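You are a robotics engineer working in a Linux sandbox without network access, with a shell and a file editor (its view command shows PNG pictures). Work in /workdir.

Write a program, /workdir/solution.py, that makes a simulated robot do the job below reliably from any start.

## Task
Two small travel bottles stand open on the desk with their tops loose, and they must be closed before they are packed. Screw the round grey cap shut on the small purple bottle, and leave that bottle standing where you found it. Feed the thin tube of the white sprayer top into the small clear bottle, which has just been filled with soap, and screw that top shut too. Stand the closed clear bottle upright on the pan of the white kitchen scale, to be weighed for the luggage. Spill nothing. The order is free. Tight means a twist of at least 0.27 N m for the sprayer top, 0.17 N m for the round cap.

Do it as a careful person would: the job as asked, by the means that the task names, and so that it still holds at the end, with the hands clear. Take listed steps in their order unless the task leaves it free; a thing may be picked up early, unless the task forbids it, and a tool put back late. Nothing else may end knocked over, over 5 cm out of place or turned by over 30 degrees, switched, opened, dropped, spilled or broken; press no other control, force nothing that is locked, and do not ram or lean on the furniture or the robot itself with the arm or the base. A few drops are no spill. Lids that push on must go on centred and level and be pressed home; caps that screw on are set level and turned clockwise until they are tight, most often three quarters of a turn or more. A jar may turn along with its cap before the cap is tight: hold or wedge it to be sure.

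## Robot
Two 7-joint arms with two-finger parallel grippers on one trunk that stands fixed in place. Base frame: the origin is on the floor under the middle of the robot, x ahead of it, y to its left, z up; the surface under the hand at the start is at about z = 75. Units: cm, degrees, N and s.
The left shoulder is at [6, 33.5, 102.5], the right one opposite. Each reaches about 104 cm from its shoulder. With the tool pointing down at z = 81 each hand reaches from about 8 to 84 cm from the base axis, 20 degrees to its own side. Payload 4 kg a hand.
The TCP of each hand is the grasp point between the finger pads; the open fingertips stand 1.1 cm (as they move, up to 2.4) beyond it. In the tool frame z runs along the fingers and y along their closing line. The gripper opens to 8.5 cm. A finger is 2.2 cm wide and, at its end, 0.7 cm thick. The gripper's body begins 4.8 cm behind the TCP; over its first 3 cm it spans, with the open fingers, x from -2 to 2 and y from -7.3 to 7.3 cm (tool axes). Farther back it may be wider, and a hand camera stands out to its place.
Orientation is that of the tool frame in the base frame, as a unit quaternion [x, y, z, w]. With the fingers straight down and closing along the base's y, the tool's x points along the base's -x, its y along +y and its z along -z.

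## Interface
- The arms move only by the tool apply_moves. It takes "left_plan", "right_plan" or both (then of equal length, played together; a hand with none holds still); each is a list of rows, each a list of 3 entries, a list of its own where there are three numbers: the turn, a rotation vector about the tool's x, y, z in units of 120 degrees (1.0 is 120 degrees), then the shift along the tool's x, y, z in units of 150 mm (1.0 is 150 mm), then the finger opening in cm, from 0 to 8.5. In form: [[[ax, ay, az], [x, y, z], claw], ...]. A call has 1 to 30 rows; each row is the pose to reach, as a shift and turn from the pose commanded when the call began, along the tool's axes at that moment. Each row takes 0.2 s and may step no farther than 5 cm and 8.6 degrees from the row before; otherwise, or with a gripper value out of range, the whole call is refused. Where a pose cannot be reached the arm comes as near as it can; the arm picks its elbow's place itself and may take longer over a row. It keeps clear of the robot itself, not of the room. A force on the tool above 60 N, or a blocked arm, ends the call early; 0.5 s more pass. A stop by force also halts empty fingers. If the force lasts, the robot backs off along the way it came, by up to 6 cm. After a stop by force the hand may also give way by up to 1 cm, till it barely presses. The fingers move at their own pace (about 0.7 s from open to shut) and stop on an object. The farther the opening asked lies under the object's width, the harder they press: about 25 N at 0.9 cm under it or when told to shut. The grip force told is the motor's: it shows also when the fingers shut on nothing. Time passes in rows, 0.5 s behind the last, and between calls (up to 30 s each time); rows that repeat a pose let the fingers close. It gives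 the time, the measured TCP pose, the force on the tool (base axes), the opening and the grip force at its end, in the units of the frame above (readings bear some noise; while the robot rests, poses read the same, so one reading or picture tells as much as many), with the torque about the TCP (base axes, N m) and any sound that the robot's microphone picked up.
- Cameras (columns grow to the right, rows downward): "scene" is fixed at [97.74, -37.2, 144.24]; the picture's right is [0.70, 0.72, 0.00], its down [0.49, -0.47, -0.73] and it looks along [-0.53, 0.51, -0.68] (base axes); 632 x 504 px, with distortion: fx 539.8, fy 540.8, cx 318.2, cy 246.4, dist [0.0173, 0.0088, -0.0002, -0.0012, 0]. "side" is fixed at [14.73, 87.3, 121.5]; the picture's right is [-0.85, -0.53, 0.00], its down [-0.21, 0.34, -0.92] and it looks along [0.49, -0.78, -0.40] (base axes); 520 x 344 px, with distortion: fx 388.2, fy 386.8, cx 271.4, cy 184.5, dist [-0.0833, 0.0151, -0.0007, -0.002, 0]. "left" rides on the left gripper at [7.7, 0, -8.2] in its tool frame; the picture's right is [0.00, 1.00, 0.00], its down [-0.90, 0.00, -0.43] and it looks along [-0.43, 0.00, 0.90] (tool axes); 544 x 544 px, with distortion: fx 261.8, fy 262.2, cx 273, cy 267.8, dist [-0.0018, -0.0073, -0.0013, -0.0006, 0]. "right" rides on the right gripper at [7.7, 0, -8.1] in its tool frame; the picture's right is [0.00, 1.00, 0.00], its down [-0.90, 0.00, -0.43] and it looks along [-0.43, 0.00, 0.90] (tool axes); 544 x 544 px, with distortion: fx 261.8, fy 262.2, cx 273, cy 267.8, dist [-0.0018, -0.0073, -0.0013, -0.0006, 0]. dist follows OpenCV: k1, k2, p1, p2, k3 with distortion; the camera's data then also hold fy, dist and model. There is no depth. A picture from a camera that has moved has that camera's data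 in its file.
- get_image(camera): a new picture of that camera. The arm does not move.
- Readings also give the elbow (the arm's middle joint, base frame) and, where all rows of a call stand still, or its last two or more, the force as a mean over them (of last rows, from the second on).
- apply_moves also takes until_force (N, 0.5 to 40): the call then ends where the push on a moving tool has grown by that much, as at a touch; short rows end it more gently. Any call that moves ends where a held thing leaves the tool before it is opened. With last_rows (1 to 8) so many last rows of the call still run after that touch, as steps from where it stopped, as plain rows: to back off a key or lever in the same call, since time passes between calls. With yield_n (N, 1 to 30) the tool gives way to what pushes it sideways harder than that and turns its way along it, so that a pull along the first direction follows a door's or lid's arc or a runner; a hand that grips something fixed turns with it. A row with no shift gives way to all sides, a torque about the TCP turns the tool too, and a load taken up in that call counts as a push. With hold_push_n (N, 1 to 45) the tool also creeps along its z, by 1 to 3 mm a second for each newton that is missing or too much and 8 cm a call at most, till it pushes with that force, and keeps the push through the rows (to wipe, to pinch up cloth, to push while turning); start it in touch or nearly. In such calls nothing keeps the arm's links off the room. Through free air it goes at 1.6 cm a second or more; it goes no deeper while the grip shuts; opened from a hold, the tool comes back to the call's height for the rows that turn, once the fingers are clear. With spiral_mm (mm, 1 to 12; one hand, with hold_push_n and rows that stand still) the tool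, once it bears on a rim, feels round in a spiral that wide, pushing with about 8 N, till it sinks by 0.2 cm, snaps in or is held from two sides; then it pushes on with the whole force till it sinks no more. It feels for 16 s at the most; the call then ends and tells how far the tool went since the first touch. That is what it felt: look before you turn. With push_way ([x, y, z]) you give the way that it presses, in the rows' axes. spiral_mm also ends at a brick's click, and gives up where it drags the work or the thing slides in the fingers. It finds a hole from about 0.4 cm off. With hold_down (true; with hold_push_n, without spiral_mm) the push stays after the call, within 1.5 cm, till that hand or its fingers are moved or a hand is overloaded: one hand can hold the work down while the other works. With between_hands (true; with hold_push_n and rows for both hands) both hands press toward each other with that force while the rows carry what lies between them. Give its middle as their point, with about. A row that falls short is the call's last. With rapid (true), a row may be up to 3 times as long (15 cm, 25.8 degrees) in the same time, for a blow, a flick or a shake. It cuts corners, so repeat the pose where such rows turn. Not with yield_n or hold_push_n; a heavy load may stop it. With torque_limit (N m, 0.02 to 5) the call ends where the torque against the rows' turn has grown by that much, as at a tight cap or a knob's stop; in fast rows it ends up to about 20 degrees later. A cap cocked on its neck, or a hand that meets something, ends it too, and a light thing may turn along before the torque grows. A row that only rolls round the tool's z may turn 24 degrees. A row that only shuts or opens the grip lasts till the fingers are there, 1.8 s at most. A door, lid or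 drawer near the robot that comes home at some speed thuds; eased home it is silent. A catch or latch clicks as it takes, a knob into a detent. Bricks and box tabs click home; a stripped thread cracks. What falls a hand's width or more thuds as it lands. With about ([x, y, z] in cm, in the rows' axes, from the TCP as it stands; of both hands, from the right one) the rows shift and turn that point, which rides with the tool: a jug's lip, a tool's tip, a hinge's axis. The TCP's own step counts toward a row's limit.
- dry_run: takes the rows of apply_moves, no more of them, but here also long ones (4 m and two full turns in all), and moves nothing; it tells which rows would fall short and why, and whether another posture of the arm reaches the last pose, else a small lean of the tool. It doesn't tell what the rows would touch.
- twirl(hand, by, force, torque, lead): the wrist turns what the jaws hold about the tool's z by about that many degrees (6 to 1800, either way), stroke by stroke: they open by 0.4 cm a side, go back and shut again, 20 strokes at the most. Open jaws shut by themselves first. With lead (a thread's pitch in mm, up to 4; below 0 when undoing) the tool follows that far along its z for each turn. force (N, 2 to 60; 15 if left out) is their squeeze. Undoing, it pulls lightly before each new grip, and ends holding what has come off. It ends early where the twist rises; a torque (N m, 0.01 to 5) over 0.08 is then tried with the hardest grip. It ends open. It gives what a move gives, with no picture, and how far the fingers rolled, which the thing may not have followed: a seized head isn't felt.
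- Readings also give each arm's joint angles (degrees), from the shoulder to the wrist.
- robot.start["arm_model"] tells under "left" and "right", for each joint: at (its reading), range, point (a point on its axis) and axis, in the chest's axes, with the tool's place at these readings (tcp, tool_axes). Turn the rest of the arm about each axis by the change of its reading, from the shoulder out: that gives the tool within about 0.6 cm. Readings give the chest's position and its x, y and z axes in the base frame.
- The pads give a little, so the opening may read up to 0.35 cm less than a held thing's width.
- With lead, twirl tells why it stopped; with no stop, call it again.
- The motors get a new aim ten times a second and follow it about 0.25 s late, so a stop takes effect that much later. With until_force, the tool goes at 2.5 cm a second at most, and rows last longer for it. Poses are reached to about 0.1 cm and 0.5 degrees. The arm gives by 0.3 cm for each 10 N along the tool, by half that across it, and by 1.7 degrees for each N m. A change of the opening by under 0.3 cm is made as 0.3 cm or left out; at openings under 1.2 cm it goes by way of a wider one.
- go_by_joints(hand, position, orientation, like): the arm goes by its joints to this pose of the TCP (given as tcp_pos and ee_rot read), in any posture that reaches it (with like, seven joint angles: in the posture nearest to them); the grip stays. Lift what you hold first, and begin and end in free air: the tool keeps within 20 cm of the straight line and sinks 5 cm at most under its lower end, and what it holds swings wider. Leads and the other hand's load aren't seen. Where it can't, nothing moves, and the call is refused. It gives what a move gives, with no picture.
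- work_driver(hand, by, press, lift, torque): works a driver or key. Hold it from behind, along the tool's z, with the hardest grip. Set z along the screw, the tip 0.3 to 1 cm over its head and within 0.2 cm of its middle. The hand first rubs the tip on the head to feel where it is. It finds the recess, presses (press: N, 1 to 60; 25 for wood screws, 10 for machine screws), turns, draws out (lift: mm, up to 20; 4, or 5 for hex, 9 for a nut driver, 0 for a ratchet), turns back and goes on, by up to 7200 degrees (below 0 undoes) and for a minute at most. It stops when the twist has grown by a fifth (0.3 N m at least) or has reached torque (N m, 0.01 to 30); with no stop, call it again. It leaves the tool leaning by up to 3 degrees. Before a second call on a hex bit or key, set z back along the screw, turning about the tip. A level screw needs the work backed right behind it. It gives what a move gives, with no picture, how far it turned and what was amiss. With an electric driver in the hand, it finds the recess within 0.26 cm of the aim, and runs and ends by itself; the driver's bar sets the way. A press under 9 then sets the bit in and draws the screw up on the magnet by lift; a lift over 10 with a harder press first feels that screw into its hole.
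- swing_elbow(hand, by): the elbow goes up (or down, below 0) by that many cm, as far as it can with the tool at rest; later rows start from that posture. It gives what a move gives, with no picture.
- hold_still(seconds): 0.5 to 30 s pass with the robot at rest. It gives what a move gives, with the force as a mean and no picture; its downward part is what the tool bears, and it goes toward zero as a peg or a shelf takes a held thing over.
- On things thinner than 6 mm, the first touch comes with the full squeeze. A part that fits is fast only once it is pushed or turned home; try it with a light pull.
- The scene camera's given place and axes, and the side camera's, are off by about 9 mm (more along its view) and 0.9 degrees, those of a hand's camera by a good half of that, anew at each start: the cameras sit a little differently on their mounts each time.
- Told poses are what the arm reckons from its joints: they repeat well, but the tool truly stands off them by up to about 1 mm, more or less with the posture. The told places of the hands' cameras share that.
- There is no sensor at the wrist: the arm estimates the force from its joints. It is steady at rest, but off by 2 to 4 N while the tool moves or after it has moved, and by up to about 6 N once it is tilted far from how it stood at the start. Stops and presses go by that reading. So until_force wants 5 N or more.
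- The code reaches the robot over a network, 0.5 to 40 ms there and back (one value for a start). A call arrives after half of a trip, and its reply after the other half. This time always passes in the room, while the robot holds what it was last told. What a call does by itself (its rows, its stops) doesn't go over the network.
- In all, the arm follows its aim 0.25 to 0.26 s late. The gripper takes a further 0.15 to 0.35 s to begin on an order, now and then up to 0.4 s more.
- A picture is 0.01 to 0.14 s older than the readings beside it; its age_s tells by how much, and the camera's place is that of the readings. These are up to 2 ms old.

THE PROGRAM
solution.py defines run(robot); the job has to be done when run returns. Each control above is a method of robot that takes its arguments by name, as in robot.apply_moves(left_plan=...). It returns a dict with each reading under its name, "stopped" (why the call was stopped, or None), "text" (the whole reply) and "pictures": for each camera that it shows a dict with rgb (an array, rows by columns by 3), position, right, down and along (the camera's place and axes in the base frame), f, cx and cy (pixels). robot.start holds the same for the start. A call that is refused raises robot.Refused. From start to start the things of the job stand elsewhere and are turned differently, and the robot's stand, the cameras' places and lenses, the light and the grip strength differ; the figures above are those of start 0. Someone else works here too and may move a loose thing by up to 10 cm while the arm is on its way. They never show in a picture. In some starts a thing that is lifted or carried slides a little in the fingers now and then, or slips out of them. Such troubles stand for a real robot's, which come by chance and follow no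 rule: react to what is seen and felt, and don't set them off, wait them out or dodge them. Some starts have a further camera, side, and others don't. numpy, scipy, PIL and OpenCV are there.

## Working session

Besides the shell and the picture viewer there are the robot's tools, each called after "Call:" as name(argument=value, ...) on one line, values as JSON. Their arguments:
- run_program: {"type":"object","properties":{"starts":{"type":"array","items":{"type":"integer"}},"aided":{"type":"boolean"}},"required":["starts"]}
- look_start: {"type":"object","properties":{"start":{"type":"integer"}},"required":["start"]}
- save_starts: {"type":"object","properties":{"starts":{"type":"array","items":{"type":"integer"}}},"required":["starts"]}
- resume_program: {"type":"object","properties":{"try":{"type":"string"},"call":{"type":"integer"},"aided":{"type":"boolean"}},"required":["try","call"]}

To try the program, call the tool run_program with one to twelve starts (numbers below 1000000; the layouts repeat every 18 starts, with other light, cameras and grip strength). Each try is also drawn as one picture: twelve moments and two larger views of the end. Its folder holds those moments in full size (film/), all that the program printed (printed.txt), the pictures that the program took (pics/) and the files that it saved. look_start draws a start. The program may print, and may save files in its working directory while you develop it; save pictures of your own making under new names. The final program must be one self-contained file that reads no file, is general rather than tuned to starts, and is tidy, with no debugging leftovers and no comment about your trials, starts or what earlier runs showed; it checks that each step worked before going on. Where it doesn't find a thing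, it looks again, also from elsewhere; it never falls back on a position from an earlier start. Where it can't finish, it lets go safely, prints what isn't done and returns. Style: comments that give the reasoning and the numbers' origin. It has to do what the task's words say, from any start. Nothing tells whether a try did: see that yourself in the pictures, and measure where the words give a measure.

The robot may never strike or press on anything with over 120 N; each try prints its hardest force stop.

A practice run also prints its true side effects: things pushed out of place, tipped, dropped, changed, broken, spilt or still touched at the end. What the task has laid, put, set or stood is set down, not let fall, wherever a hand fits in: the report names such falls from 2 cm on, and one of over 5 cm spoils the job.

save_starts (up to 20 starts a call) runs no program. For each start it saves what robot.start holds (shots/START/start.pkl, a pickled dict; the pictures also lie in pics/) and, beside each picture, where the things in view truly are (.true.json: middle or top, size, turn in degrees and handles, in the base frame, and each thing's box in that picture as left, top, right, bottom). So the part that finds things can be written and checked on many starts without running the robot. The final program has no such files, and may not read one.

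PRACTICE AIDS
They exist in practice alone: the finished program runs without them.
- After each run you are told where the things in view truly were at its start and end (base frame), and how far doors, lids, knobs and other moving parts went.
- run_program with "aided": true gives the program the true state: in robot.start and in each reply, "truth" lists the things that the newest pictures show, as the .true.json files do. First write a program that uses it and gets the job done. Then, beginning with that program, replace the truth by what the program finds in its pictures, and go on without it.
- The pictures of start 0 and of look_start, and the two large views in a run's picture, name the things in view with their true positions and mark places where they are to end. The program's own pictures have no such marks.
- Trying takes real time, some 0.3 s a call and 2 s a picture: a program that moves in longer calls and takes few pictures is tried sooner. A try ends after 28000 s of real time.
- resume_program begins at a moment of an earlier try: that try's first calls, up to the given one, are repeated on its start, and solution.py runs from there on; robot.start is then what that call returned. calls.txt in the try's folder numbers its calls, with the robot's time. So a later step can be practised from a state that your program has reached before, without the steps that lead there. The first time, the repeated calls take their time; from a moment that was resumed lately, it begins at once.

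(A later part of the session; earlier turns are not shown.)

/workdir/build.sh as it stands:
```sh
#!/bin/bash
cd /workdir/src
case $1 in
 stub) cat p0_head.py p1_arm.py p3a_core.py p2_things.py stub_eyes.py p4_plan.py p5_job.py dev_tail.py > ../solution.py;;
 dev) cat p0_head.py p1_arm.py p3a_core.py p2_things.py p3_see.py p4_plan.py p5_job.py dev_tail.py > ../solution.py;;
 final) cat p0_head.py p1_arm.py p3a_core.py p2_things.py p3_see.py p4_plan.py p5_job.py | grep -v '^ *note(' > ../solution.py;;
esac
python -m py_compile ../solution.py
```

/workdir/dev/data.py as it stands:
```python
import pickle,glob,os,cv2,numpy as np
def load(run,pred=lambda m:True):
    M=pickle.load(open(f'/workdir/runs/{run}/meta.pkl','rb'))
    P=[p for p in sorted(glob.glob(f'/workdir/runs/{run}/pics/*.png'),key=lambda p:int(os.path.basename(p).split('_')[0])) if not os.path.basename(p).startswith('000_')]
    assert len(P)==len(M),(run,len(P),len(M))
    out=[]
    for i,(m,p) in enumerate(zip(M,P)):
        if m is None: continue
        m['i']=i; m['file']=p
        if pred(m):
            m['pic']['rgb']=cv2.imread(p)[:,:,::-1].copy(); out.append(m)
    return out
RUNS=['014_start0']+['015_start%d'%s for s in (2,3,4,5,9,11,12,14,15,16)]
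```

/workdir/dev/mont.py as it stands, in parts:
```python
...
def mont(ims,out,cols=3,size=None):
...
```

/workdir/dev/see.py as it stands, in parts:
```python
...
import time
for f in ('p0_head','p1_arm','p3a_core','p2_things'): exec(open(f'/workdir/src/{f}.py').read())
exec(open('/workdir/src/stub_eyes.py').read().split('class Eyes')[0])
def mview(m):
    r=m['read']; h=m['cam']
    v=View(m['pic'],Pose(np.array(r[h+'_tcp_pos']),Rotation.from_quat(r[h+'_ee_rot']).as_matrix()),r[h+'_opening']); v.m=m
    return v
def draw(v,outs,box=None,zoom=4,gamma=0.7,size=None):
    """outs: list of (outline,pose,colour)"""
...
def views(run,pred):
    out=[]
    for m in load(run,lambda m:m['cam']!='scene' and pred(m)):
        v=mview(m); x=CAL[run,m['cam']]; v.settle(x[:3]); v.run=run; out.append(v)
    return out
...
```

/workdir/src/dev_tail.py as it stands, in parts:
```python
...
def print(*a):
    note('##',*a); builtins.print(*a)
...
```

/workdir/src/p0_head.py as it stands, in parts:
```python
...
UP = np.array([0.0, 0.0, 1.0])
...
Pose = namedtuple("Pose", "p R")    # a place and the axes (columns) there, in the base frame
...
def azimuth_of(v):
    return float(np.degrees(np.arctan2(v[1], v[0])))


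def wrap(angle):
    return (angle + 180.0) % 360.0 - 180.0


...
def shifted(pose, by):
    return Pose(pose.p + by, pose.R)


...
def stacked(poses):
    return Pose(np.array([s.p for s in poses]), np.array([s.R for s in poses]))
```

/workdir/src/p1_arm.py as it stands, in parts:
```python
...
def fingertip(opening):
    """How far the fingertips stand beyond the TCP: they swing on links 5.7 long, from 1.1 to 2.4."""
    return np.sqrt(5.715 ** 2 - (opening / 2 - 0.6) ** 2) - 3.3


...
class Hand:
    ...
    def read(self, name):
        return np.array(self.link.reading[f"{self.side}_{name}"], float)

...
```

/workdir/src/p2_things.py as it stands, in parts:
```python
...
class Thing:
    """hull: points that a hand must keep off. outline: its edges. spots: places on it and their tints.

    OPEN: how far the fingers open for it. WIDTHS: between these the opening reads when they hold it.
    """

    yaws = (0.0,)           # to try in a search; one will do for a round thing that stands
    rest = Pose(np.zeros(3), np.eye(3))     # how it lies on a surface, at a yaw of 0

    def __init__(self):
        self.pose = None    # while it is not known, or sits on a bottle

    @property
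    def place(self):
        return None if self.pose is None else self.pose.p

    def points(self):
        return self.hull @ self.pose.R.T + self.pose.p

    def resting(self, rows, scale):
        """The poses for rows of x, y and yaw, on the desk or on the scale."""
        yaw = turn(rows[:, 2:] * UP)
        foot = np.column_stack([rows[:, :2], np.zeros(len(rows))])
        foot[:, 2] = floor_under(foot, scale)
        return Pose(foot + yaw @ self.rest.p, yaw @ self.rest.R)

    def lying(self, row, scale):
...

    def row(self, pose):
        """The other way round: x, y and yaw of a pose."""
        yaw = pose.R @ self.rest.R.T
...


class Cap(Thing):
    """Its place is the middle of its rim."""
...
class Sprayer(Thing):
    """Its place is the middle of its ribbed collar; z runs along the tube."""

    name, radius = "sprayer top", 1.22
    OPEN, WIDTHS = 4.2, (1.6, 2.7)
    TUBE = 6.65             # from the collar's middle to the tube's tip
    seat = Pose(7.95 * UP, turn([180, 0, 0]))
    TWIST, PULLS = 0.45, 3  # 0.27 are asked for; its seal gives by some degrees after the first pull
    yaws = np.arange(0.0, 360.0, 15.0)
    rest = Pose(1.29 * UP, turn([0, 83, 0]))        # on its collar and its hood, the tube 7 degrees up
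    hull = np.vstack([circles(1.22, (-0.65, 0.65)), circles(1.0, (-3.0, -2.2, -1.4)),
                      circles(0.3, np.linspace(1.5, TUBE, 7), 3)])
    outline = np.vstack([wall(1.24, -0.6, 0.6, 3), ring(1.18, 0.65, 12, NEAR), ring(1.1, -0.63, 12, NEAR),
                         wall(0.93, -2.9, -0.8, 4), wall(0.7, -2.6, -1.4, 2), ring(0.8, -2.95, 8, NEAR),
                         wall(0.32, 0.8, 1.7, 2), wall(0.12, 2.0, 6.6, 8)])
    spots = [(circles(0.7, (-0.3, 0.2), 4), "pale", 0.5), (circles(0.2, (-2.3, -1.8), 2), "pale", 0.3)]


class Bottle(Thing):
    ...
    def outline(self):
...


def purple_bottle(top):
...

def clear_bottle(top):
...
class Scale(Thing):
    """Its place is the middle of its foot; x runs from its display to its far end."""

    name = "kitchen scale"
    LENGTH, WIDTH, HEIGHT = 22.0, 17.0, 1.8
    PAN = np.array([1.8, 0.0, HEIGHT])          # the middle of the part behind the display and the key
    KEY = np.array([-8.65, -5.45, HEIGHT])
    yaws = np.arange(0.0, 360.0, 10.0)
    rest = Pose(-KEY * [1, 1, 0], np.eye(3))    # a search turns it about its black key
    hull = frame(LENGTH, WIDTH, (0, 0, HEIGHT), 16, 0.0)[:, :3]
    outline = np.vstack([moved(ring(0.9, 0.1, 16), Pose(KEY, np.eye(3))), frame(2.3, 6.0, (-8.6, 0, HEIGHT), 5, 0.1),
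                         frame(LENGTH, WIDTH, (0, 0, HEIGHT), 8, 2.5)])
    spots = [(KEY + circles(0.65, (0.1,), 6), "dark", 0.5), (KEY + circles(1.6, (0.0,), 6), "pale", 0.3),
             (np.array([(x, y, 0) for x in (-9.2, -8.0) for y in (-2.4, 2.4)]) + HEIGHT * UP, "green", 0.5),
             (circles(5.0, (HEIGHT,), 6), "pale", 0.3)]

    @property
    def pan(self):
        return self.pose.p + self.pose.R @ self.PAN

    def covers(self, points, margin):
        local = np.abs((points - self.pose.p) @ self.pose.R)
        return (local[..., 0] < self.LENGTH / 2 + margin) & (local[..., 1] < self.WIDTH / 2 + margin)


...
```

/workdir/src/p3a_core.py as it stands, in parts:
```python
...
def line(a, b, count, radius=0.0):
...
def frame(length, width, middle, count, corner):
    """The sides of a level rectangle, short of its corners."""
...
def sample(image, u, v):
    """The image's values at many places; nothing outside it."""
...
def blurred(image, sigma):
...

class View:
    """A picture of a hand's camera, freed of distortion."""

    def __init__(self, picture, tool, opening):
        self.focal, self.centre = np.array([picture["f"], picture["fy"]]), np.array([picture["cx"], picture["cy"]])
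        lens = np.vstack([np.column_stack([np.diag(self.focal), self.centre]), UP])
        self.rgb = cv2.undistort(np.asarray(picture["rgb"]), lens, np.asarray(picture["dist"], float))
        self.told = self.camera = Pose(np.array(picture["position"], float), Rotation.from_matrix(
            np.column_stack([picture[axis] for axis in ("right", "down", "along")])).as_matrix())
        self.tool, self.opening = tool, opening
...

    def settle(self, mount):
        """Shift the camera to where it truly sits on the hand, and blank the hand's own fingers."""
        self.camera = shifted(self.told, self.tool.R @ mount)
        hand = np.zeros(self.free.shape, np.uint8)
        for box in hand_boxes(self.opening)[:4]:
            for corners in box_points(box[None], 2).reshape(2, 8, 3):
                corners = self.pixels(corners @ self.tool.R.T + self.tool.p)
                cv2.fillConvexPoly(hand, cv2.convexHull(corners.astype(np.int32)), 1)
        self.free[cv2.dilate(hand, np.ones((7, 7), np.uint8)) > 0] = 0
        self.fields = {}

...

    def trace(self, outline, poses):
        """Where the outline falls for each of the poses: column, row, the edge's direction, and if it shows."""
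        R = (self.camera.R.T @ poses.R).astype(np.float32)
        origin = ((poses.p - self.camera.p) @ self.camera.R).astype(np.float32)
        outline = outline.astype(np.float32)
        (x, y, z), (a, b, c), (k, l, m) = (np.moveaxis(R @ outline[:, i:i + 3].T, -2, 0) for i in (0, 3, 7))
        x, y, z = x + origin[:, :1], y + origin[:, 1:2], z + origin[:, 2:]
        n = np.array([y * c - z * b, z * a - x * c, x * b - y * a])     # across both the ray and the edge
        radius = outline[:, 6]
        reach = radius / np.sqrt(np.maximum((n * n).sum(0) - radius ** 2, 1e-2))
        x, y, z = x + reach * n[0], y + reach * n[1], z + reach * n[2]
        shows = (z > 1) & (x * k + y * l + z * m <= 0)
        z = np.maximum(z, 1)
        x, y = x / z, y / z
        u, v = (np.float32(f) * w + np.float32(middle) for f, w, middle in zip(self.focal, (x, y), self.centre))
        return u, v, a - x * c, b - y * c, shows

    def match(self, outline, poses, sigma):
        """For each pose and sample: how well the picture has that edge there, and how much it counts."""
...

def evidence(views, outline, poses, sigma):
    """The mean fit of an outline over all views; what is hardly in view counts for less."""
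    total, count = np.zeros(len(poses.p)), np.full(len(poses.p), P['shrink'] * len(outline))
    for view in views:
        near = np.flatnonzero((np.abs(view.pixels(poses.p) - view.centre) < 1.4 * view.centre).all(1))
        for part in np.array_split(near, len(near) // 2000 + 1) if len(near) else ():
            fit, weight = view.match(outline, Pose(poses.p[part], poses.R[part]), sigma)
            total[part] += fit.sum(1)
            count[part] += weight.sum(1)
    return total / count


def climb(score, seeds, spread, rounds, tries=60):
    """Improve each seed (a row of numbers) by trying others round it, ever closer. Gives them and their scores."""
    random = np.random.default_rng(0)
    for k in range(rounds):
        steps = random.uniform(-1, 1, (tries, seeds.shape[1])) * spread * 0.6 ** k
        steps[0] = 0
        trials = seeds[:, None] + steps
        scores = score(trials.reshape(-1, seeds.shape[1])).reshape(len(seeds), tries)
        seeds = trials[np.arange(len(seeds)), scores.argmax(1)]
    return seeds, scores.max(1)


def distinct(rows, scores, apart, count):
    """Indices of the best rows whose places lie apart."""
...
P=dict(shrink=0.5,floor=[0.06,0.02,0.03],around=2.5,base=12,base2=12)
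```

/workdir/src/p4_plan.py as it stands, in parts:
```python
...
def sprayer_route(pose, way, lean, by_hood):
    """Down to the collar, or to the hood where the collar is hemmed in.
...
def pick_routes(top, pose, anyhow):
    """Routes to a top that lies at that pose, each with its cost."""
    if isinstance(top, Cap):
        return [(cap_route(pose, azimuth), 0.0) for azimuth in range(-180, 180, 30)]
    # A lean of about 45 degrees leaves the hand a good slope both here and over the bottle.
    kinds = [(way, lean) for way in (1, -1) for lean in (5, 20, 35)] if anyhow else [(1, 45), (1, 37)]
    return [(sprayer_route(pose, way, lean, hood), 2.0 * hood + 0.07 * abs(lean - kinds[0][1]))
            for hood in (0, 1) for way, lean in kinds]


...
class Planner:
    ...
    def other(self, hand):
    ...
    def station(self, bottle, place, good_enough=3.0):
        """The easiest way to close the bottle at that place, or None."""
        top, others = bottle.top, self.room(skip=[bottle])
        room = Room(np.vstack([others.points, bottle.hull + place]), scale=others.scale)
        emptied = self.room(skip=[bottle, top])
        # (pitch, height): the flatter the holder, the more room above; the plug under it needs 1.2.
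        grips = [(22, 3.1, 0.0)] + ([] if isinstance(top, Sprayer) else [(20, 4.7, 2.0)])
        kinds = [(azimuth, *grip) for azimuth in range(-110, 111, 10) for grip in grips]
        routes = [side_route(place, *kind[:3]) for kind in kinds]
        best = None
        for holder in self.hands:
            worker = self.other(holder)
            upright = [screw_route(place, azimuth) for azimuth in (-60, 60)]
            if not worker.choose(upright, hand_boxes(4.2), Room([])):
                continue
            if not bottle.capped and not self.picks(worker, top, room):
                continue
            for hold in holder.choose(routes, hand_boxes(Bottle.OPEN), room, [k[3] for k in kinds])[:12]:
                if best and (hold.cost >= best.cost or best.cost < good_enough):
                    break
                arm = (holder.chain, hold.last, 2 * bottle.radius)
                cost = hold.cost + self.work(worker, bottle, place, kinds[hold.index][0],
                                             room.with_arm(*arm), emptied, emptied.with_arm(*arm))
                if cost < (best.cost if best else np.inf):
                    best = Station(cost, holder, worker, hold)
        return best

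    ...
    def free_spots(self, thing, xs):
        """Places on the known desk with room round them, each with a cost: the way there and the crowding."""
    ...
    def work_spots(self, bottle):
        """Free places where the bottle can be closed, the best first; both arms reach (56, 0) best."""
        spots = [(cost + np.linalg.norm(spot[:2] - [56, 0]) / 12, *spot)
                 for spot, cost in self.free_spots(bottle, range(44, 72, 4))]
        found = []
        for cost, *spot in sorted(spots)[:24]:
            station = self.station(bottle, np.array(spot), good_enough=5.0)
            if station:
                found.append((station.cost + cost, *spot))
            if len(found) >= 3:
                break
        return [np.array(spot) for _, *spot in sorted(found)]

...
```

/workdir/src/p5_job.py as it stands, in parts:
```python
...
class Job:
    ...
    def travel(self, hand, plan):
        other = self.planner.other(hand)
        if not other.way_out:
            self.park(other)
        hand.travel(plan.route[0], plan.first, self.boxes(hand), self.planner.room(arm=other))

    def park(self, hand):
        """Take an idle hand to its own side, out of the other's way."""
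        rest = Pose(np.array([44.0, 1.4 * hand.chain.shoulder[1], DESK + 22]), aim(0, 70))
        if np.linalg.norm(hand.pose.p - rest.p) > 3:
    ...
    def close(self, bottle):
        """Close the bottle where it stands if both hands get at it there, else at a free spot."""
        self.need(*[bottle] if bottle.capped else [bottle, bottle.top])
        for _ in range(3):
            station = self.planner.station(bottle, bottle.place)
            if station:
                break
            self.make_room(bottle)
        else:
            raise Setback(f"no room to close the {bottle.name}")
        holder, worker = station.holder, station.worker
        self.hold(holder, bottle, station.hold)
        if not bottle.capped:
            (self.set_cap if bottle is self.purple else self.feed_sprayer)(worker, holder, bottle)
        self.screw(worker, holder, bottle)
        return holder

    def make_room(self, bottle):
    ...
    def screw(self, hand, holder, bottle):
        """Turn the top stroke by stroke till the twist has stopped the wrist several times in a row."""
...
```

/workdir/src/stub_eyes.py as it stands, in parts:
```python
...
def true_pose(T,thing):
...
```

```bash
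cd /workdir && python - <<'EOF'
def rep(a,b):
    global s
    assert s.count(a)==1,(a,s.count(a)); s=s.replace(a,b)
s=open('src/p5_job.py').read()
rep('''        if not other.way_out:
            self.park(other)
        hand.travel(''','''        if not other.way_out:
            try:
                self.park(other)
            except Setback:         # this hand may be what hems it in
                self.park(hand)
                self.park(other)
        hand.travel(''')
rep('''        self.screw(worker, holder, bottle)
        return holder''','''        self.screw(worker, holder, bottle)
        self.park(worker)
        return holder''')
open('src/p5_job.py','w').write(s)
s=open('src/p4_plan.py').read()
rep('[k[3] for k in kinds])[:12]:','[k[3] for k in kinds]):')
rep('''    # A lean of about 45 degrees leaves the hand a good slope both here and over the bottle.
    kinds = [(way, lean) for way in (1, -1) for lean in (5, 20, 35)] if anyhow else [(1, 45), (1, 37)]
    return [(sprayer_route(pose, way, lean, hood), 2.0 * hood + 0.07 * abs(lean - kinds[0][1]))
            for hood in (0, 1) for way, lean in kinds]
''','''    if anyhow:
        return [(sprayer_route(pose, way, lean, by_hood), 2.0 * by_hood + lean / 15)
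                for by_hood in (False, True) for way in (1, -1) for lean in (5, 20, 35, 45)]
    # A lean of about 45 degrees leaves the hand a good slope both here and over the bottle.
    # The hood is only pushed on, so it is no handle for setting the top on.
    return [(sprayer_route(pose, 1, lean, False), cost) for lean, cost in ((45, 0.0), (37, 0.6))]
''')
rep('''                 for spot, cost in self.free_spots(bottle, range(44, 72, 4))]''','''                 for spot, cost in self.free_spots(bottle, range(44, 72, 4))
                 if np.linalg.norm(spot - bottle.place) > 2]''')
open('src/p4_plan.py','w').write(s)
EOF
export OMP_NUM_THREADS=1; (python dev/tplan.py 14 11 1 2 3 4 5 6 7 > /tmp/a.txt 2>&1 & python dev/tplan.py 0 8 9 10 12 13 15 16 17 > /tmp/b.txt 2>&1; wait); cat /tmp/a.txt /tmp/b.txt; ./build.sh stub
```

```text
14 purple 4.7 left az-70 p22 0.5s | clear None RELAY right 12 [ 68.  -8. -60.] 3 11.2s [ 52. -12.] right az30 p40 0.7s 6.6 left az0 p22 | scale 2.7 h2.8 2.3s
11 purple 3.3 left az-10 p22 1.0s | clear None RELAY right 9 [ 68. -12.  60.] 2 3.3s [60. -8.] left az15 p40 0.3s 6.9 left az-10 p22 | scale 2.7 h2.8 0.6s
1 purple 3.7 right az-20 p22 1.0s | clear None 3 3.7s [60.  0.] right az-15 p40 0.3s 6.9 left az0 p22 | scale 3.0 h2.8 1.5s
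2 purple 3.5 left az50 p22 1.1s | clear None 3 3.2s [52. -8.] right az0 p40 0.2s 7.2 left az20 p22 | scale 3.7 h2.8 1.4s
3 purple 3.5 left az40 p22 1.2s | clear None 3 0.9s [ 56. -16.] left az15 p40 1.6s 7.0 left az30 p22 | scale [] 0.4s left
4 purple 4.1 left az-50 p22 2.0s | clear None 3 1.8s [ 48. -20.] left az-15 p40 1.5s 7.7 left az-30 p22 | scale 3.0 h2.8 0.7s
5 purple 3.4 left az-80 p22 1.8s | clear None 3 1.4s [ 56. -12.] right az30 p40 0.2s 7.1 left az-30 p22 | scale 2.8 h2.8 0.4s
6 purple 4.2 right az-40 p22 1.2s | clear None 3 3.5s [60. -4.] right az0 p40 0.2s 6.9 left az-10 p22 | scale 3.0 h2.8 1.4s
7 purple 3.6 left az40 p22 1.9s | clear None 3 3.9s [56.  0.] right az0 p40 0.2s 7.1 left az0 p22 | scale [] 1.4s right
0 purple 3.7 right az0 p22 1.1s | clear None 3 5.6s [52.  0.] right az0 p40 0.2s 7.1 left az10 p22 | scale 3.7 h2.8 2.0s
8 purple 3.7 left az50 p22 1.9s | clear None 3 3.1s [60.  0.] right az15 p40 0.4s 7.0 left az10 p22 | scale 4.5 h2.8 1.0s
9 purple 4.0 left az10 p22 2.3s | clear None 3 3.2s [56. -4.] right az45 p40 1.7s 6.9 left az0 p22 | scale 3.0 h2.8 1.3s
10 purple 3.4 left az-20 p22 0.9s | clear None 3 3.1s [ 52. -12.] left az0 p40 0.2s 6.9 left az30 p22 | scale 2.6 h2.8 1.2s
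12 purple 3.9 left az30 p22 1.5s | clear None 3 4.2s [48.  0.] left az15 p40 1.1s 7.7 left az30 p22 | scale 3.4 h2.8 1.5s
13 purple 5.3 right az0 p20 0.8s | clear None 3 4.5s [60.  0.] right az0 p40 0.2s 6.9 left az0 p22 | scale 4.0 h2.8 1.5s
15 purple 6.0 right az10 p20 0.8s | clear None 3 2.8s [60. -8.] right az0 p40 0.2s 6.9 left az-10 p22 | scale 3.3 h2.8 1.1s
16 purple 4.1 right az40 p22 2.5s | clear None 3 3.8s [56.  0.] left az0 p40 0.2s 7.2 left az0 p22 | scale 3.3 h2.8 1.2s
17 purple 3.9 left az40 p22 2.0s | clear None 3 3.5s [56.  0.] right az0 p40 1.0s 7.2 left az0 p22 | scale 3.3 h2.8 1.2s
```

```bash
cd /workdir && cat >> dev/data.py <<'EOF'
NEW=['018_start18','018_start32']+['019_start%d'%s for s in range(19,31)]
EOF
cat > /tmp/t.py <<'EOF'
exec(open('/workdir/dev/see.py').read())
import collections
M=load(NEW[3],lambda m:False)
M=pickle.load(open(f'/workdir/runs/{NEW[3]}/meta.pkl','rb'))
print([(i,m['tag'],m['cam'][0]) for i,m in enumerate(M) if m])
ims=[]
for run in NEW:
    M=load(run,lambda m:m['tag']=='look survey' and m['i']<12)
    o=run[9:]
    for cam in('left','right'):
        W=[]
        for m in M:
            if m['cam']!=cam: continue
            L=np.log(m['pic']['rgb'][::4,::4].astype(np.float32)+8).reshape(-1,3); c=np.c_[L[:,1],L[:,0]-L[:,1],L[:,2]-L[:,1]]
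            c=c[(np.abs(c[:,1:])<0.35).all(1)]; c=c[c[:,0]>np.percentile(c[:,0],70)]
            W.append(np.median(c,0))
        W=np.array(W); o+=' | %s g %s r %.2f±%.2f b %.2f±%.2f'%(len(W),(np.exp(W[:,0])-8).round().astype(int),W[:,1].mean(),W[:,1].std(),W[:,2].mean(),W[:,2].std())
    print(o)
M=load(NEW[3],lambda m:m['tag']=='look survey' and m['i']<12)
mont([cv2.resize(m['pic']['rgb'][:,:,::-1],(360,360),interpolation=cv2.INTER_AREA) for m in M],'/tmp/a.png',4)
EOF
python /tmp/t.py
```

```text
[(0, 'look survey', 'l'), (1, 'look survey', 'l'), (2, 'look survey', 'l'), (3, 'look survey', 'l'), (4, 'look survey', 'l'), (5, 'look survey', 'l'), (6, 'look survey', 'r'), (7, 'look survey', 'r'), (8, 'look survey', 'r'), (9, 'look survey', 'r'), (10, 'look survey', 'r'), (11, 'look survey', 'r'), (12, 'grasp hold', 'l'), (13, 'grasp hold', 'l'), (14, 'grasp hold', 'l'), (15, 'sight_stood hold', 'l'), (16, 'grasp pick', 'r'), (17, 'grasp pick', 'r'), (18, 'grasp pick', 'r'), (19, 'sight_held lower_top', 'r'), (20, 'sight_held lower_top', 'r'), (21, 'sight_held lower_top', 'l'), (22, 'sight_held lower_top', 'r'), (23, 'sight_held lower_top', 'l'), (30, 'check_top screw', 'l'), (31, 'check_top screw', 'r'), (32, 'grasp hold', 'l'), (33, 'grasp hold', 'l'), (34, 'grasp hold', 'l'), (35, 'sight_stood hold', 'l'), (36, 'sight_held carry', 'l'), (37, 'carry carry_on', 'l'), (38, 'grasp hold', 'l'), (39, 'grasp hold', 'l'), (40, 'grasp hold', 'l'), (41, 'sight_stood hold', 'l'), (42, 'grasp pick', 'r'), (43, 'grasp pick', 'r'), (44, 'grasp pick', 'r'), (45, 'sight_held lower_top', 'r'), (46, 'sight_held lower_top', 'r'), (47, 'sight_held lower_top', 'l'), (48, 'sight_held lower_top', 'r'), (49, 'sight_held lower_top', 'l'), (50, 'sight_held lower_top', 'r'), (51, 'sight_held lower_top',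 'l'), (52, 'sight_held lower_top', 'r'), (53, 'sight_held lower_top', 'l'), (54, 'check_top screw', 'l'), (55, 'check_top screw', 'r'), (65, 'check_top screw', 'l'), (66, 'check_top screw', 'r'), (67, 'carry carry_on', 'l'), (68, 'sight_held carry', 'l'), (69, 'carry carry_on', 'l')]
18 | 6 g [146 152 145 141 160 150] r -0.03±0.00 b -0.03±0.00 | 6 g [156 149 148 154 156 150] r 0.00±0.00 b -0.05±0.00
32 | 6 g [137 142 137 152 152 144] r -0.11±0.00 b 0.03±0.00 | 6 g [157 174 161 140 150 140] r -0.03±0.00 b -0.01±0.00
19 | 6 g [122 152 173 157 142 134] r -0.05±0.00 b -0.00±0.01 | 6 g [163 168 171 164 166 153] r -0.07±0.00 b 0.02±0.00
20 | 6 g [137 144 123 156 150 140] r -0.03±0.00 b -0.04±0.00 | 6 g [148 155 154 149 160 133] r -0.03±0.00 b -0.05±0.00
21 | 6 g [150 150 155 174 167 154] r -0.01±0.00 b -0.07±0.00 | 6 g [181 180 171 170 181 157] r -0.00±0.00 b -0.03±0.00
22 | 6 g [156 149 161 142 172 170] r -0.05±0.00 b -0.04±0.00 | 6 g [172 176 187 167 178 173] r -0.04±0.00 b -0.05±0.00
23 | 6 g [147 161 143 153 170 161] r -0.01±0.00 b -0.03±0.00 | 6 g [161 169 185 164 149 147] r -0.01±0.00 b -0.02±0.00
24 | 6 g [126 145 137 162 152 141] r -0.05±0.00 b 0.00±0.01 | 6 g [164 159 166 165 168 156] r 0.01±0.00 b -0.03±0.00
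25 | 6 g [118 129 136 142 136 135] r 0.02±0.00 b -0.06±0.00 | 6 g [174 172 164 175 176 159] r -0.03±0.00 b -0.06±0.00
26 | 6 g [122 131 143 159 158 125] r -0.05±0.00 b -0.03±0.01 | 6 g [165 170 180 181 166 155] r -0.04±0.00 b -0.03±0.01
27 | 6 g [111 121 137 131 138 110] r 0.00±0.00 b -0.06±0.01 | 6 g [167 169 178 173 174 159] r -0.02±0.00 b -0.07±0.00
28 | 6 g [151 157 153 171 165 175] r -0.05±0.00 b 0.03±0.00 | 6 g [153 165 185 171 148 145] r -0.05±0.00 b 0.02±0.00
29 | 6 g [131 137 139 144 153 136] r -0.07±0.00 b 0.01±0.01 | 6 g [168 188 181 190 172 175] r -0.04±0.00 b -0.01±0.01
30 | 6 g [147 147 150 159 164 164] r 0.00±0.00 b -0.05±0.00 | 6 g [160 160 156 179 164 163] r -0.03±0.00 b -0.01±0.00
```

View /tmp/a.png

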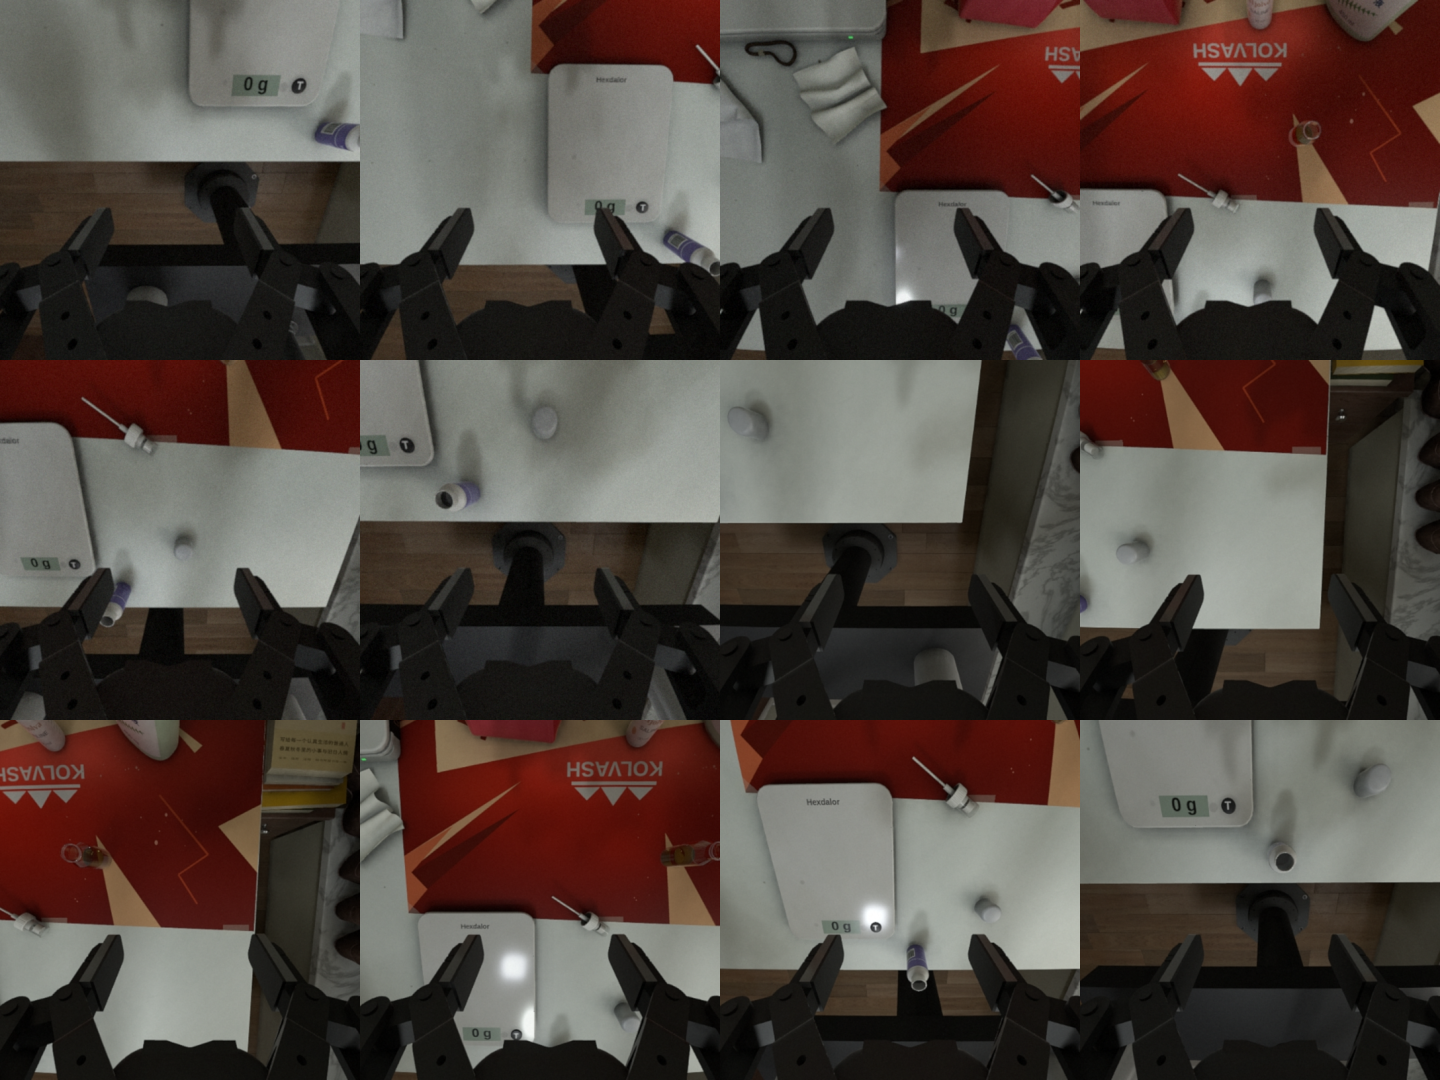

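```bash
cd /workdir && python - <<'EOF'
def rep(a,b):
    global s
    assert s.count(a)==1,(a,s.count(a)); s=s.replace(a,b)
s=open('src/p3a_core.py').read()
rep('''class View:
''','''def ramp(x, none, full):
    return np.clip((x - none) / (full - none), 0, 1)


def pale(light, red, blue):
    return ramp(np.abs(red), 0.25, 0.12) * ramp(np.abs(blue), 0.22, 0.12) * ramp(light, -1.3, -0.8)


# How far a pixel has a tint, from its green and from its red and blue against its green, all three
# as logarithms and with the white desk at 0. The limits lie between the things' own colours and
# those round them: the purple label has a blue of 0.3, the grey cap of 0.04, the mat a red of 1.5.
TINTS = {
    "pale": pale,
    "lilac": lambda light, red, blue: pale(light, red, blue) * ramp(blue - red / 4, -0.01, 0.05),
    "violet": lambda light, red, blue: ramp(blue, 0.08, 0.2) * ramp(red, 0.5, 0.3) * ramp(light, -1.6, -1.3),
    "soap": lambda light, red, blue: ramp(blue, 0.0, -0.1) * ramp(light, -0.2, -0.45) * ramp(red, 1.3, 0.9),
    "green": lambda light, red, blue: ramp(red + blue, -0.1, -0.3) * ramp(light, -1.3, -0.8) * ramp(red, 0, -0.05),
    "dark": lambda light, red, blue: ramp(light, -0.6, -1.1)}


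class View:
''')
rep('''    def settle(self, mount):
        """Shift the camera to where it truly sits on the hand, and blank the hand's own fingers."""
        self.camera = shifted(self.told, self.tool.R @ mount)
''','''    def settle(self, mount, white):
        """Shift the camera to where it truly sits on the hand, and blank the hand's own fingers."""
        self.camera, self.white = shifted(self.told, self.tool.R @ mount), white
''')
rep('''    def trace(self, outline, poses):''','''    def tint(self, name):
        """Per pixel how far it has that tint, and whether the view is free."""
        if name not in self.fields:
            red, light, blue = np.moveaxis(np.log(blurred(self.rgb.astype(np.float32), 1.2) + 8) - self.white, 2, 0)
            self.fields[name] = np.dstack([TINTS[name](light, red - light, blue - light) * self.free, self.free])
        return self.fields[name]

    def trace(self, outline, poses):''')
a=s.index('def evidence('); b=s.index('def climb(')
s=s[:a]+'''    def shade(self, points, poses, name):
        """The same for the tint at bare points."""
        pixels = self.pixels(points @ np.swapaxes(poses.R, 1, 2) + poses.p[:, None]).astype(np.float32)
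        return np.moveaxis(sample(self.tint(name), pixels[..., 0], pixels[..., 1]), 2, 0)


def evidence(views, samples, poses, kind):
    """The mean fit over all views of an outline (kind: its blur) or of points (kind: their tint).

    What is hardly in view counts for less.
    """
    total, count = np.zeros(len(poses.p)), np.full(len(poses.p), P['shrink'] * len(samples))
    for view in views:
        near = np.flatnonzero((np.abs(view.pixels(poses.p) - view.centre) < 2 * view.centre).all(1))
        for part in np.array_split(near, len(near) // 2000 + 1) if len(near) else ():
            fit, weight = (view.shade if kind in TINTS else view.match)(samples, Pose(poses.p[part], poses.R[part]), kind)
            total[part] += fit.sum(1)
            count[part] += weight.sum(1)
    return total / count


'''+s[b:]
s=s.replace('\n\n\n    def shade','\n\n    def shade')
open('src/p3a_core.py','w').write(s)
EOF
cat > src/p3_see.py <<'EOF'
# ------------------------------------------------------------------------------------------------
# Seeing
# ------------------------------------------------------------------------------------------------

def lattice(*axes):
    return np.stack(np.meshgrid(*axes, indexing="ij"), -1).reshape(-1, len(axes))


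def pad_outline(opening):
    """The edges of the finger pads that the hand's own camera sees, in the tool frame."""
    half, tip = opening / 2, fingertip(opening)
    return np.vstack([edge for s in (1, -1) for edge in (
        line((0.6, s * (half + 0.12), tip - 0.5), (0.6, s * (half + 0.55), tip - 0.5), 5, -s * 0.5),
        line((-0.5, s * half, tip), (0.5, s * half, tip), 5),
        line((-1.1, s * half, tip - 3.4), (-1.1, s * half, tip - 0.7), 8),
        line((1.1, s * (half + 0.65), tip - 1.1), (1.1, s * (half + 0.65), tip - 0.5), 3),
        line((-1.1, s * (half + 0.1), tip - 3.75), (-1.1, s * (half + 0.4), tip - 3.75), 2))])


class Eyes:
    def __init__(self, link, scale):
        self.link, self.scale = link, scale
        self.cameras = {}       # for each hand: how far its camera sits off its told place, and its white

    def shoot(self, hand):
        view = View(self.link.robot.get_image(camera=hand.side)["pictures"][hand.side], hand.pose, hand.opening)
        if hand.side in self.cameras:
            view.settle(*self.cameras[hand.side])
        return view

    def calibrate(self, hand, views):
        """The cameras sit about 0.5 off their told places; the hand's own pads show by how much."""
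        if hand.side in self.cameras or not views:
            return
        mount = np.zeros(3)
        for reach, count, sigma in ((1.7, 23, 2.0), (0.3, 11, 1.0), (0.08, 9, 1.0)):
            mounts = mount + lattice(*[np.linspace(-reach, reach, count)] * 3)
            fits = sum(view.match(pad_outline(view.opening), Pose(view.tool.p - mounts @ view.tool.R.T,
                                                                  view.tool.R[None]), sigma)[0].mean(1) for view in views)
            mount = mounts[fits.argmax()]
        colours = np.log(np.vstack([view.rgb[::4, ::4].reshape(-1, 3) for view in views]).astype(np.float32) + 8)
        colours = colours[np.ptp(colours, axis=1) < 0.35]
        white = np.median(colours[colours[:, 1] >= np.percentile(colours[:, 1], 70)], axis=0)
        self.cameras[hand.side] = (mount, white)
        for view in views:
            view.settle(mount, white)

    def score(self, thing, views, rows, sigma, every=1):
        """How well the views show the thing at rest at each of the rows (x, y, yaw)."""
        poses = thing.resting(rows, None if thing is self.scale else self.scale)
        return evidence(views, thing.outline[::every], poses, sigma) + sum(
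            weight * evidence(views, points, poses, tint) for points, tint, weight in thing.spots)

    def refine(self, thing, views, rows, reach):
        spread = reach * np.array([1, 1, thing.yaw_per_cm])
        rows, _ = climb(lambda rows: self.score(thing, views, rows, 1.8), rows, spread, 3)
        return climb(lambda rows: self.score(thing, views, rows, 1.0), rows, spread / 3, 4, 30)

    def candidates(self, thing, views, taken):
        places = lattice(np.arange(28, 102, 0.5), np.arange(-52, 62, 0.5), [0.0])
        if len(taken):
            free = np.ones(len(places), bool)
            for point in taken:
                free &= np.linalg.norm(places[:, :2] - point[:2], axis=1) > thing.radius
            places = places[free]
        if len(thing.yaws) > 1:
            poses = thing.resting(places, None if thing is self.scale else self.scale)
            fits = np.min([evidence(views, points, poses, tint) for points, tint, _ in thing.spots[:thing.CORE]], 0)
            places = places[fits > 0.25]
        rows = (places[:, None] + np.outer(thing.yaws, UP)).reshape(-1, 3)
        scores = self.score(thing, views, rows, 2.2, 2)
        best = np.argsort(-scores)[:20000]
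        rows = rows[best][distinct(rows[best], scores[best], 1.0, 40)]
        return self.refine(thing, views, rows, 0.5)
EOF
python - <<'EOF'
def rep(a,b):
    global s
    assert s.count(a)==1,(a,s.count(a)); s=s.replace(a,b)
s=open('/workdir/src/p2_things.py').read()
rep('''    yaws = (0.0,)           # to try in a search; one will do for a round thing that stands
''','''    yaws = (0.0,)           # to try in a search; one will do for a round thing that stands
    yaw_per_cm = 0.0        # the turn that shifts its outline about as much as 1 cm does
''')
rep('''    yaws = np.arange(0.0, 360.0, 15.0)
''','''    yaws, yaw_per_cm, CORE = np.arange(0.0, 360.0, 15.0), 20.0, 1
''')
rep('''    yaws = np.arange(0.0, 360.0, 10.0)
''','''    yaws, yaw_per_cm, CORE, radius = np.arange(0.0, 360.0, 6.0), 6.0, 2, 1.0
''')
open('/workdir/src/p2_things.py','w').write(s)
EOF
cat > dev/rp.py <<'EOF'
import sys; sys.path.insert(0,'/workdir/dev')
from data import *; from mont import mont
import time
for f in ('p0_head','p1_arm','p3a_core','p2_things'): exec(open(f'/workdir/src/{f}.py').read())
exec(open('/workdir/src/stub_eyes.py').read().split('class Eyes')[0])
exec(open('/workdir/src/p3_see.py').read())
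_s=open('/workdir/dev/see.py').read(); exec(_s[_s.index('def mview'):_s.index('CAL=')])
def note(*a): pass
class N:
    def __init__(s,n): s.name=n; s.side=n
class World:
    def __init__(s,run,pred=lambda m:True):
        s.cap,s.sprayer,s.scale=Cap(),Sprayer(),Scale(); s.purple,s.clear=purple_bottle(s.cap),clear_bottle(s.sprayer)
        s.things=[s.scale,s.purple,s.clear,s.sprayer,s.cap]; s.by={t.name:t for t in s.things}
        s.eyes=Eyes(None,s.scale); s.run=run
        f=f'/tmp/cal_{run}.pkl'
        if os.path.exists(f): s.eyes.cameras=pickle.load(open(f,'rb'))
        else:
            M=load(run,lambda m:m['i']<12 and 'survey' in m['tag'])
            for c in('left','right'): s.eyes.calibrate(N(c),[mview(m) for m in M if m['cam']==c])
            pickle.dump(s.eyes.cameras,open(f,'wb'))
        s.views=[]
        for m in load(run,pred):
            v=mview(m); v.settle(*s.eyes.cameras[m['cam']]); v.i=m['i']; v.tag=m['tag']; s.views.append(v)
    def restore(s,v):
        st=v.m['state']
        for t in s.things: p=st['poses'][t.name]; t.pose=p and Pose(*p)
        for b in(s.purple,s.clear): b.capped=st['capped'][b.name]
    def true_row(s,v,t):
        p,a=true_pose(v.m['truth'],t)
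        if t is s.scale: return t.row(Pose(p,np.eye(3)))
        return np.r_[p[:2],azimuth_of(a) if t is s.sprayer else 0]
EOF
cat > dev/f1.py <<'EOF'
exec(open('/workdir/dev/rp.py').read())
for run in NEW[int(sys.argv[1])::2]:
    w=World(run,lambda m:m['i']<12); o=run[9:]; taken=np.zeros((0,3))
    for t in w.things:
        t0=time.time(); tr=w.true_row(w.views[-1],t)
        X,s=w.eyes.candidates(t,w.views,taken); e=np.linalg.norm(X[:,:2]-tr[:2],axis=1); ok=(e<0.9)&(np.abs(wrap(X[:,2]-tr[2]))<15); f=np.argmax(np.where(e>2,s,-1)); k=np.argmax(np.where(ok,s,-1))
        o+='|%.2f e%.2f%s F%.2f@%s %2.0fs'%(s[ok].max(initial=0),e[k],'/%2.0f'%abs(wrap(X[k,2]-tr[2])) if len(t.yaws)>1 else '',s[f],('%d,%d'%tuple(X[f,:2])).ljust(6),time.time()-t0)
        t.pose=t.lying(X[k],None if t is w.scale else w.scale)
        if t is not w.scale: taken=np.vstack([taken,t.place])
    print(o,flush=True)
EOF
export OMP_NUM_THREADS=1; (python dev/f1.py 0 > /tmp/a.txt 2>&1 & python dev/f1.py 1 > /tmp/b.txt 2>&1; wait); cat /tmp/a.txt /tmp/b.txt
```

```text
18|1.58 e0.02/ 1 F1.03@49,46   5s|0.91 e0.07 F0.47@92,-6   1s|0.73 e0.04 F0.40@95,0    1s|1.38 e0.08/ 0 F0.95@40,-12  8s|1.12 e0.08 F0.69@88,39   1s
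19|1.50 e0.17/ 1 F0.92@54,35   5s|0.91 e0.01 F0.41@85,-8   1s|0.68 e0.05 F0.42@42,0    1s|1.35 e0.02/ 1 F0.95@73,27   7s|1.22 e0.03 F0.71@72,29   1s
21|1.68 e0.24/ 0 F1.07@70,10   5s|1.06 e0.11 F0.41@81,1    1s|0.69 e0.19 F0.39@28,-8   1s|1.43 e0.22/ 0 F0.95@68,4    8s|1.22 e0.16 F0.72@41,-8   1s
23|1.53 e0.16/ 0 F1.01@70,10   5s|1.05 e0.05 F0.42@77,-29  1s|0.68 e0.07 F0.36@37,-12  1s|1.34 e0.14/ 0 F0.98@39,20   8s|1.16 e0.10 F0.72@41,-16  1s
25|1.59 e0.19/ 0 F0.95@49,37   5s|0.88 e0.21 F0.45@78,-6   1s|0.70 e0.15 F0.38@28,-8   1s|1.34 e0.22/ 0 F0.97@40,-19  8s|1.13 e0.22 F0.67@66,30   1s
27|1.72 e0.09/ 0 F1.04@44,23   6s|1.01 e0.03 F0.45@90,1    1s|0.79 e0.11 F0.48@42,0    1s|1.42 e0.08/ 1 F0.98@64,30   8s|1.24 e0.05 F0.81@43,18   1s
29|1.70 e0.02/ 0 F1.08@75,15   5s|0.96 e0.10 F0.48@80,18   1s|0.70 e0.01 F0.43@28,1    1s|1.32 e0.05/ 1 F0.98@51,12   7s|1.17 e0.18 F0.69@92,39   1s
32|1.55 e0.05/ 0 F0.92@69,12   5s|0.86 e0.25 F0.47@74,-28  1s|0.75 e0.21 F0.40@28,21   1s|1.02 e0.06/ 0 F1.00@69,18   8s|1.18 e0.08 F0.65@87,29   1s
20|1.51 e0.12/ 1 F1.03@70,21   5s|0.87 e0.03 F0.42@92,-6   1s|0.67 e0.12 F0.39@78,-38  1s|1.25 e0.09/ 0 F0.95@59,7    7s|1.05 e0.18 F0.73@43,0    1s
22|1.49 e0.13/ 0 F0.92@65,-4   5s|0.87 e0.31 F0.55@70,-5   1s|0.75 e0.02 F0.41@91,-23  1s|1.32 e0.14/ 1 F1.00@63,3    9s|1.22 e0.12 F0.91@83,29   1s
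24|1.59 e0.37/ 0 F1.00@54,40   5s|0.89 e0.05 F0.47@76,-16  1s|0.76 e0.09 F0.43@43,0    1s|1.33 e0.09/ 1 F0.94@45,16   7s|1.16 e0.05 F0.65@90,22   1s
26|1.58 e0.16/ 1 F1.02@50,23   5s|0.99 e0.10 F0.44@80,0    1s|0.57 e0.21 F0.41@42,7    1s|1.20 e0.21/ 1 F0.96@70,30   8s|0.97 e0.20 F0.67@45,9    1s
28|1.49 e0.12/ 1 F1.03@69,16   6s|0.90 e0.20 F0.50@78,-7   1s|0.68 e0.25 F0.40@78,-40  1s|1.34 e0.12/ 1 F0.98@67,9    8s|1.22 e0.21 F0.68@87,34   1s
30|1.33 e0.04/ 0 F0.91@34,19   5s|0.86 e0.14 F0.42@76,5    1s|0.66 e0.07 F0.41@90,-13  1s|1.20 e0.13/ 1 F0.98@35,-21  7s|1.12 e0.24 F0.75@73,46   1s
```

```bash
cd /workdir && cat > /tmp/t.py <<'EOF'
exec(open('/workdir/dev/rp.py').read())
w=World(NEW[1],lambda m:m['i']<12 or m['tag']=='grasp pick' or m['tag'].startswith('make_room'))
t=w.sprayer; ims=[]
for v in w.views:
    if v.i>12 and v.i<25: continue
    row=w.true_row(v,t); P_=t.lying(row,None)
    f,c=v.match(t.outline,stacked([P_]),1.0)
    if c.sum()<20: continue
    X,s=w.eyes.refine(t,[v],row[None],0.3); P_=t.lying(X[0],None); f,c=v.match(t.outline,stacked([P_]),1.0)
    print(v.i,v.tag,c.sum(),(f.sum()/c.sum()).round(2),(X[0]-row).round(2))
    a=draw(v,[(t.outline,P_,(0,255,0))],size=300); b=draw(v,[(t.outline,P_,(0,255,0))],size=300)
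    u,vv,_,_,sh=v.trace(t.outline,stacked([P_])); cc=np.array([(u.min()+u.max())/2,(vv.min()+vv.max())/2]); h=max(np.ptp(u),np.ptp(vv))/2*1.15+8; box=(cc[0]-h,cc[1]-h,2*h,2*h)
    ims.append(draw(v,[],box=box,size=300)); ims.append(draw(v,[(t.outline,P_,(0,255,0))],box=box,size=300))
mont(ims[:24],'/tmp/a.png',6)
EOF
python /tmp/t.py
```

```text
3 look survey 22.4375 0.63 [-0.01 -0.07 -0.88]
4 look survey 54.0 0.66 [-0.01 -0.12 -1.08]
7 look survey 54.0 0.68 [-0.01  0.29  0.94]
8 look survey 52.0 0.52 [-0.11  0.09  0.74]
33 grasp pick 54.0 0.53 [-0.1   0.2  -0.16]
34 grasp pick 54.0 0.52 [-0.03  0.11 -0.3 ]
35 grasp pick 42.625 0.61 [-0.11  0.06 -0.95]
36 make_room close 54.0 0.93 [-0.15 -0.09  0.4 ]
47 grasp pick 54.0 0.87 [-0.09 -0.14  0.12]
48 grasp pick 54.0 1.05 [-0.08 -0.09  0.11]
49 grasp pick 54.0 1.11 [-0.08 -0.07 -0.14]
```

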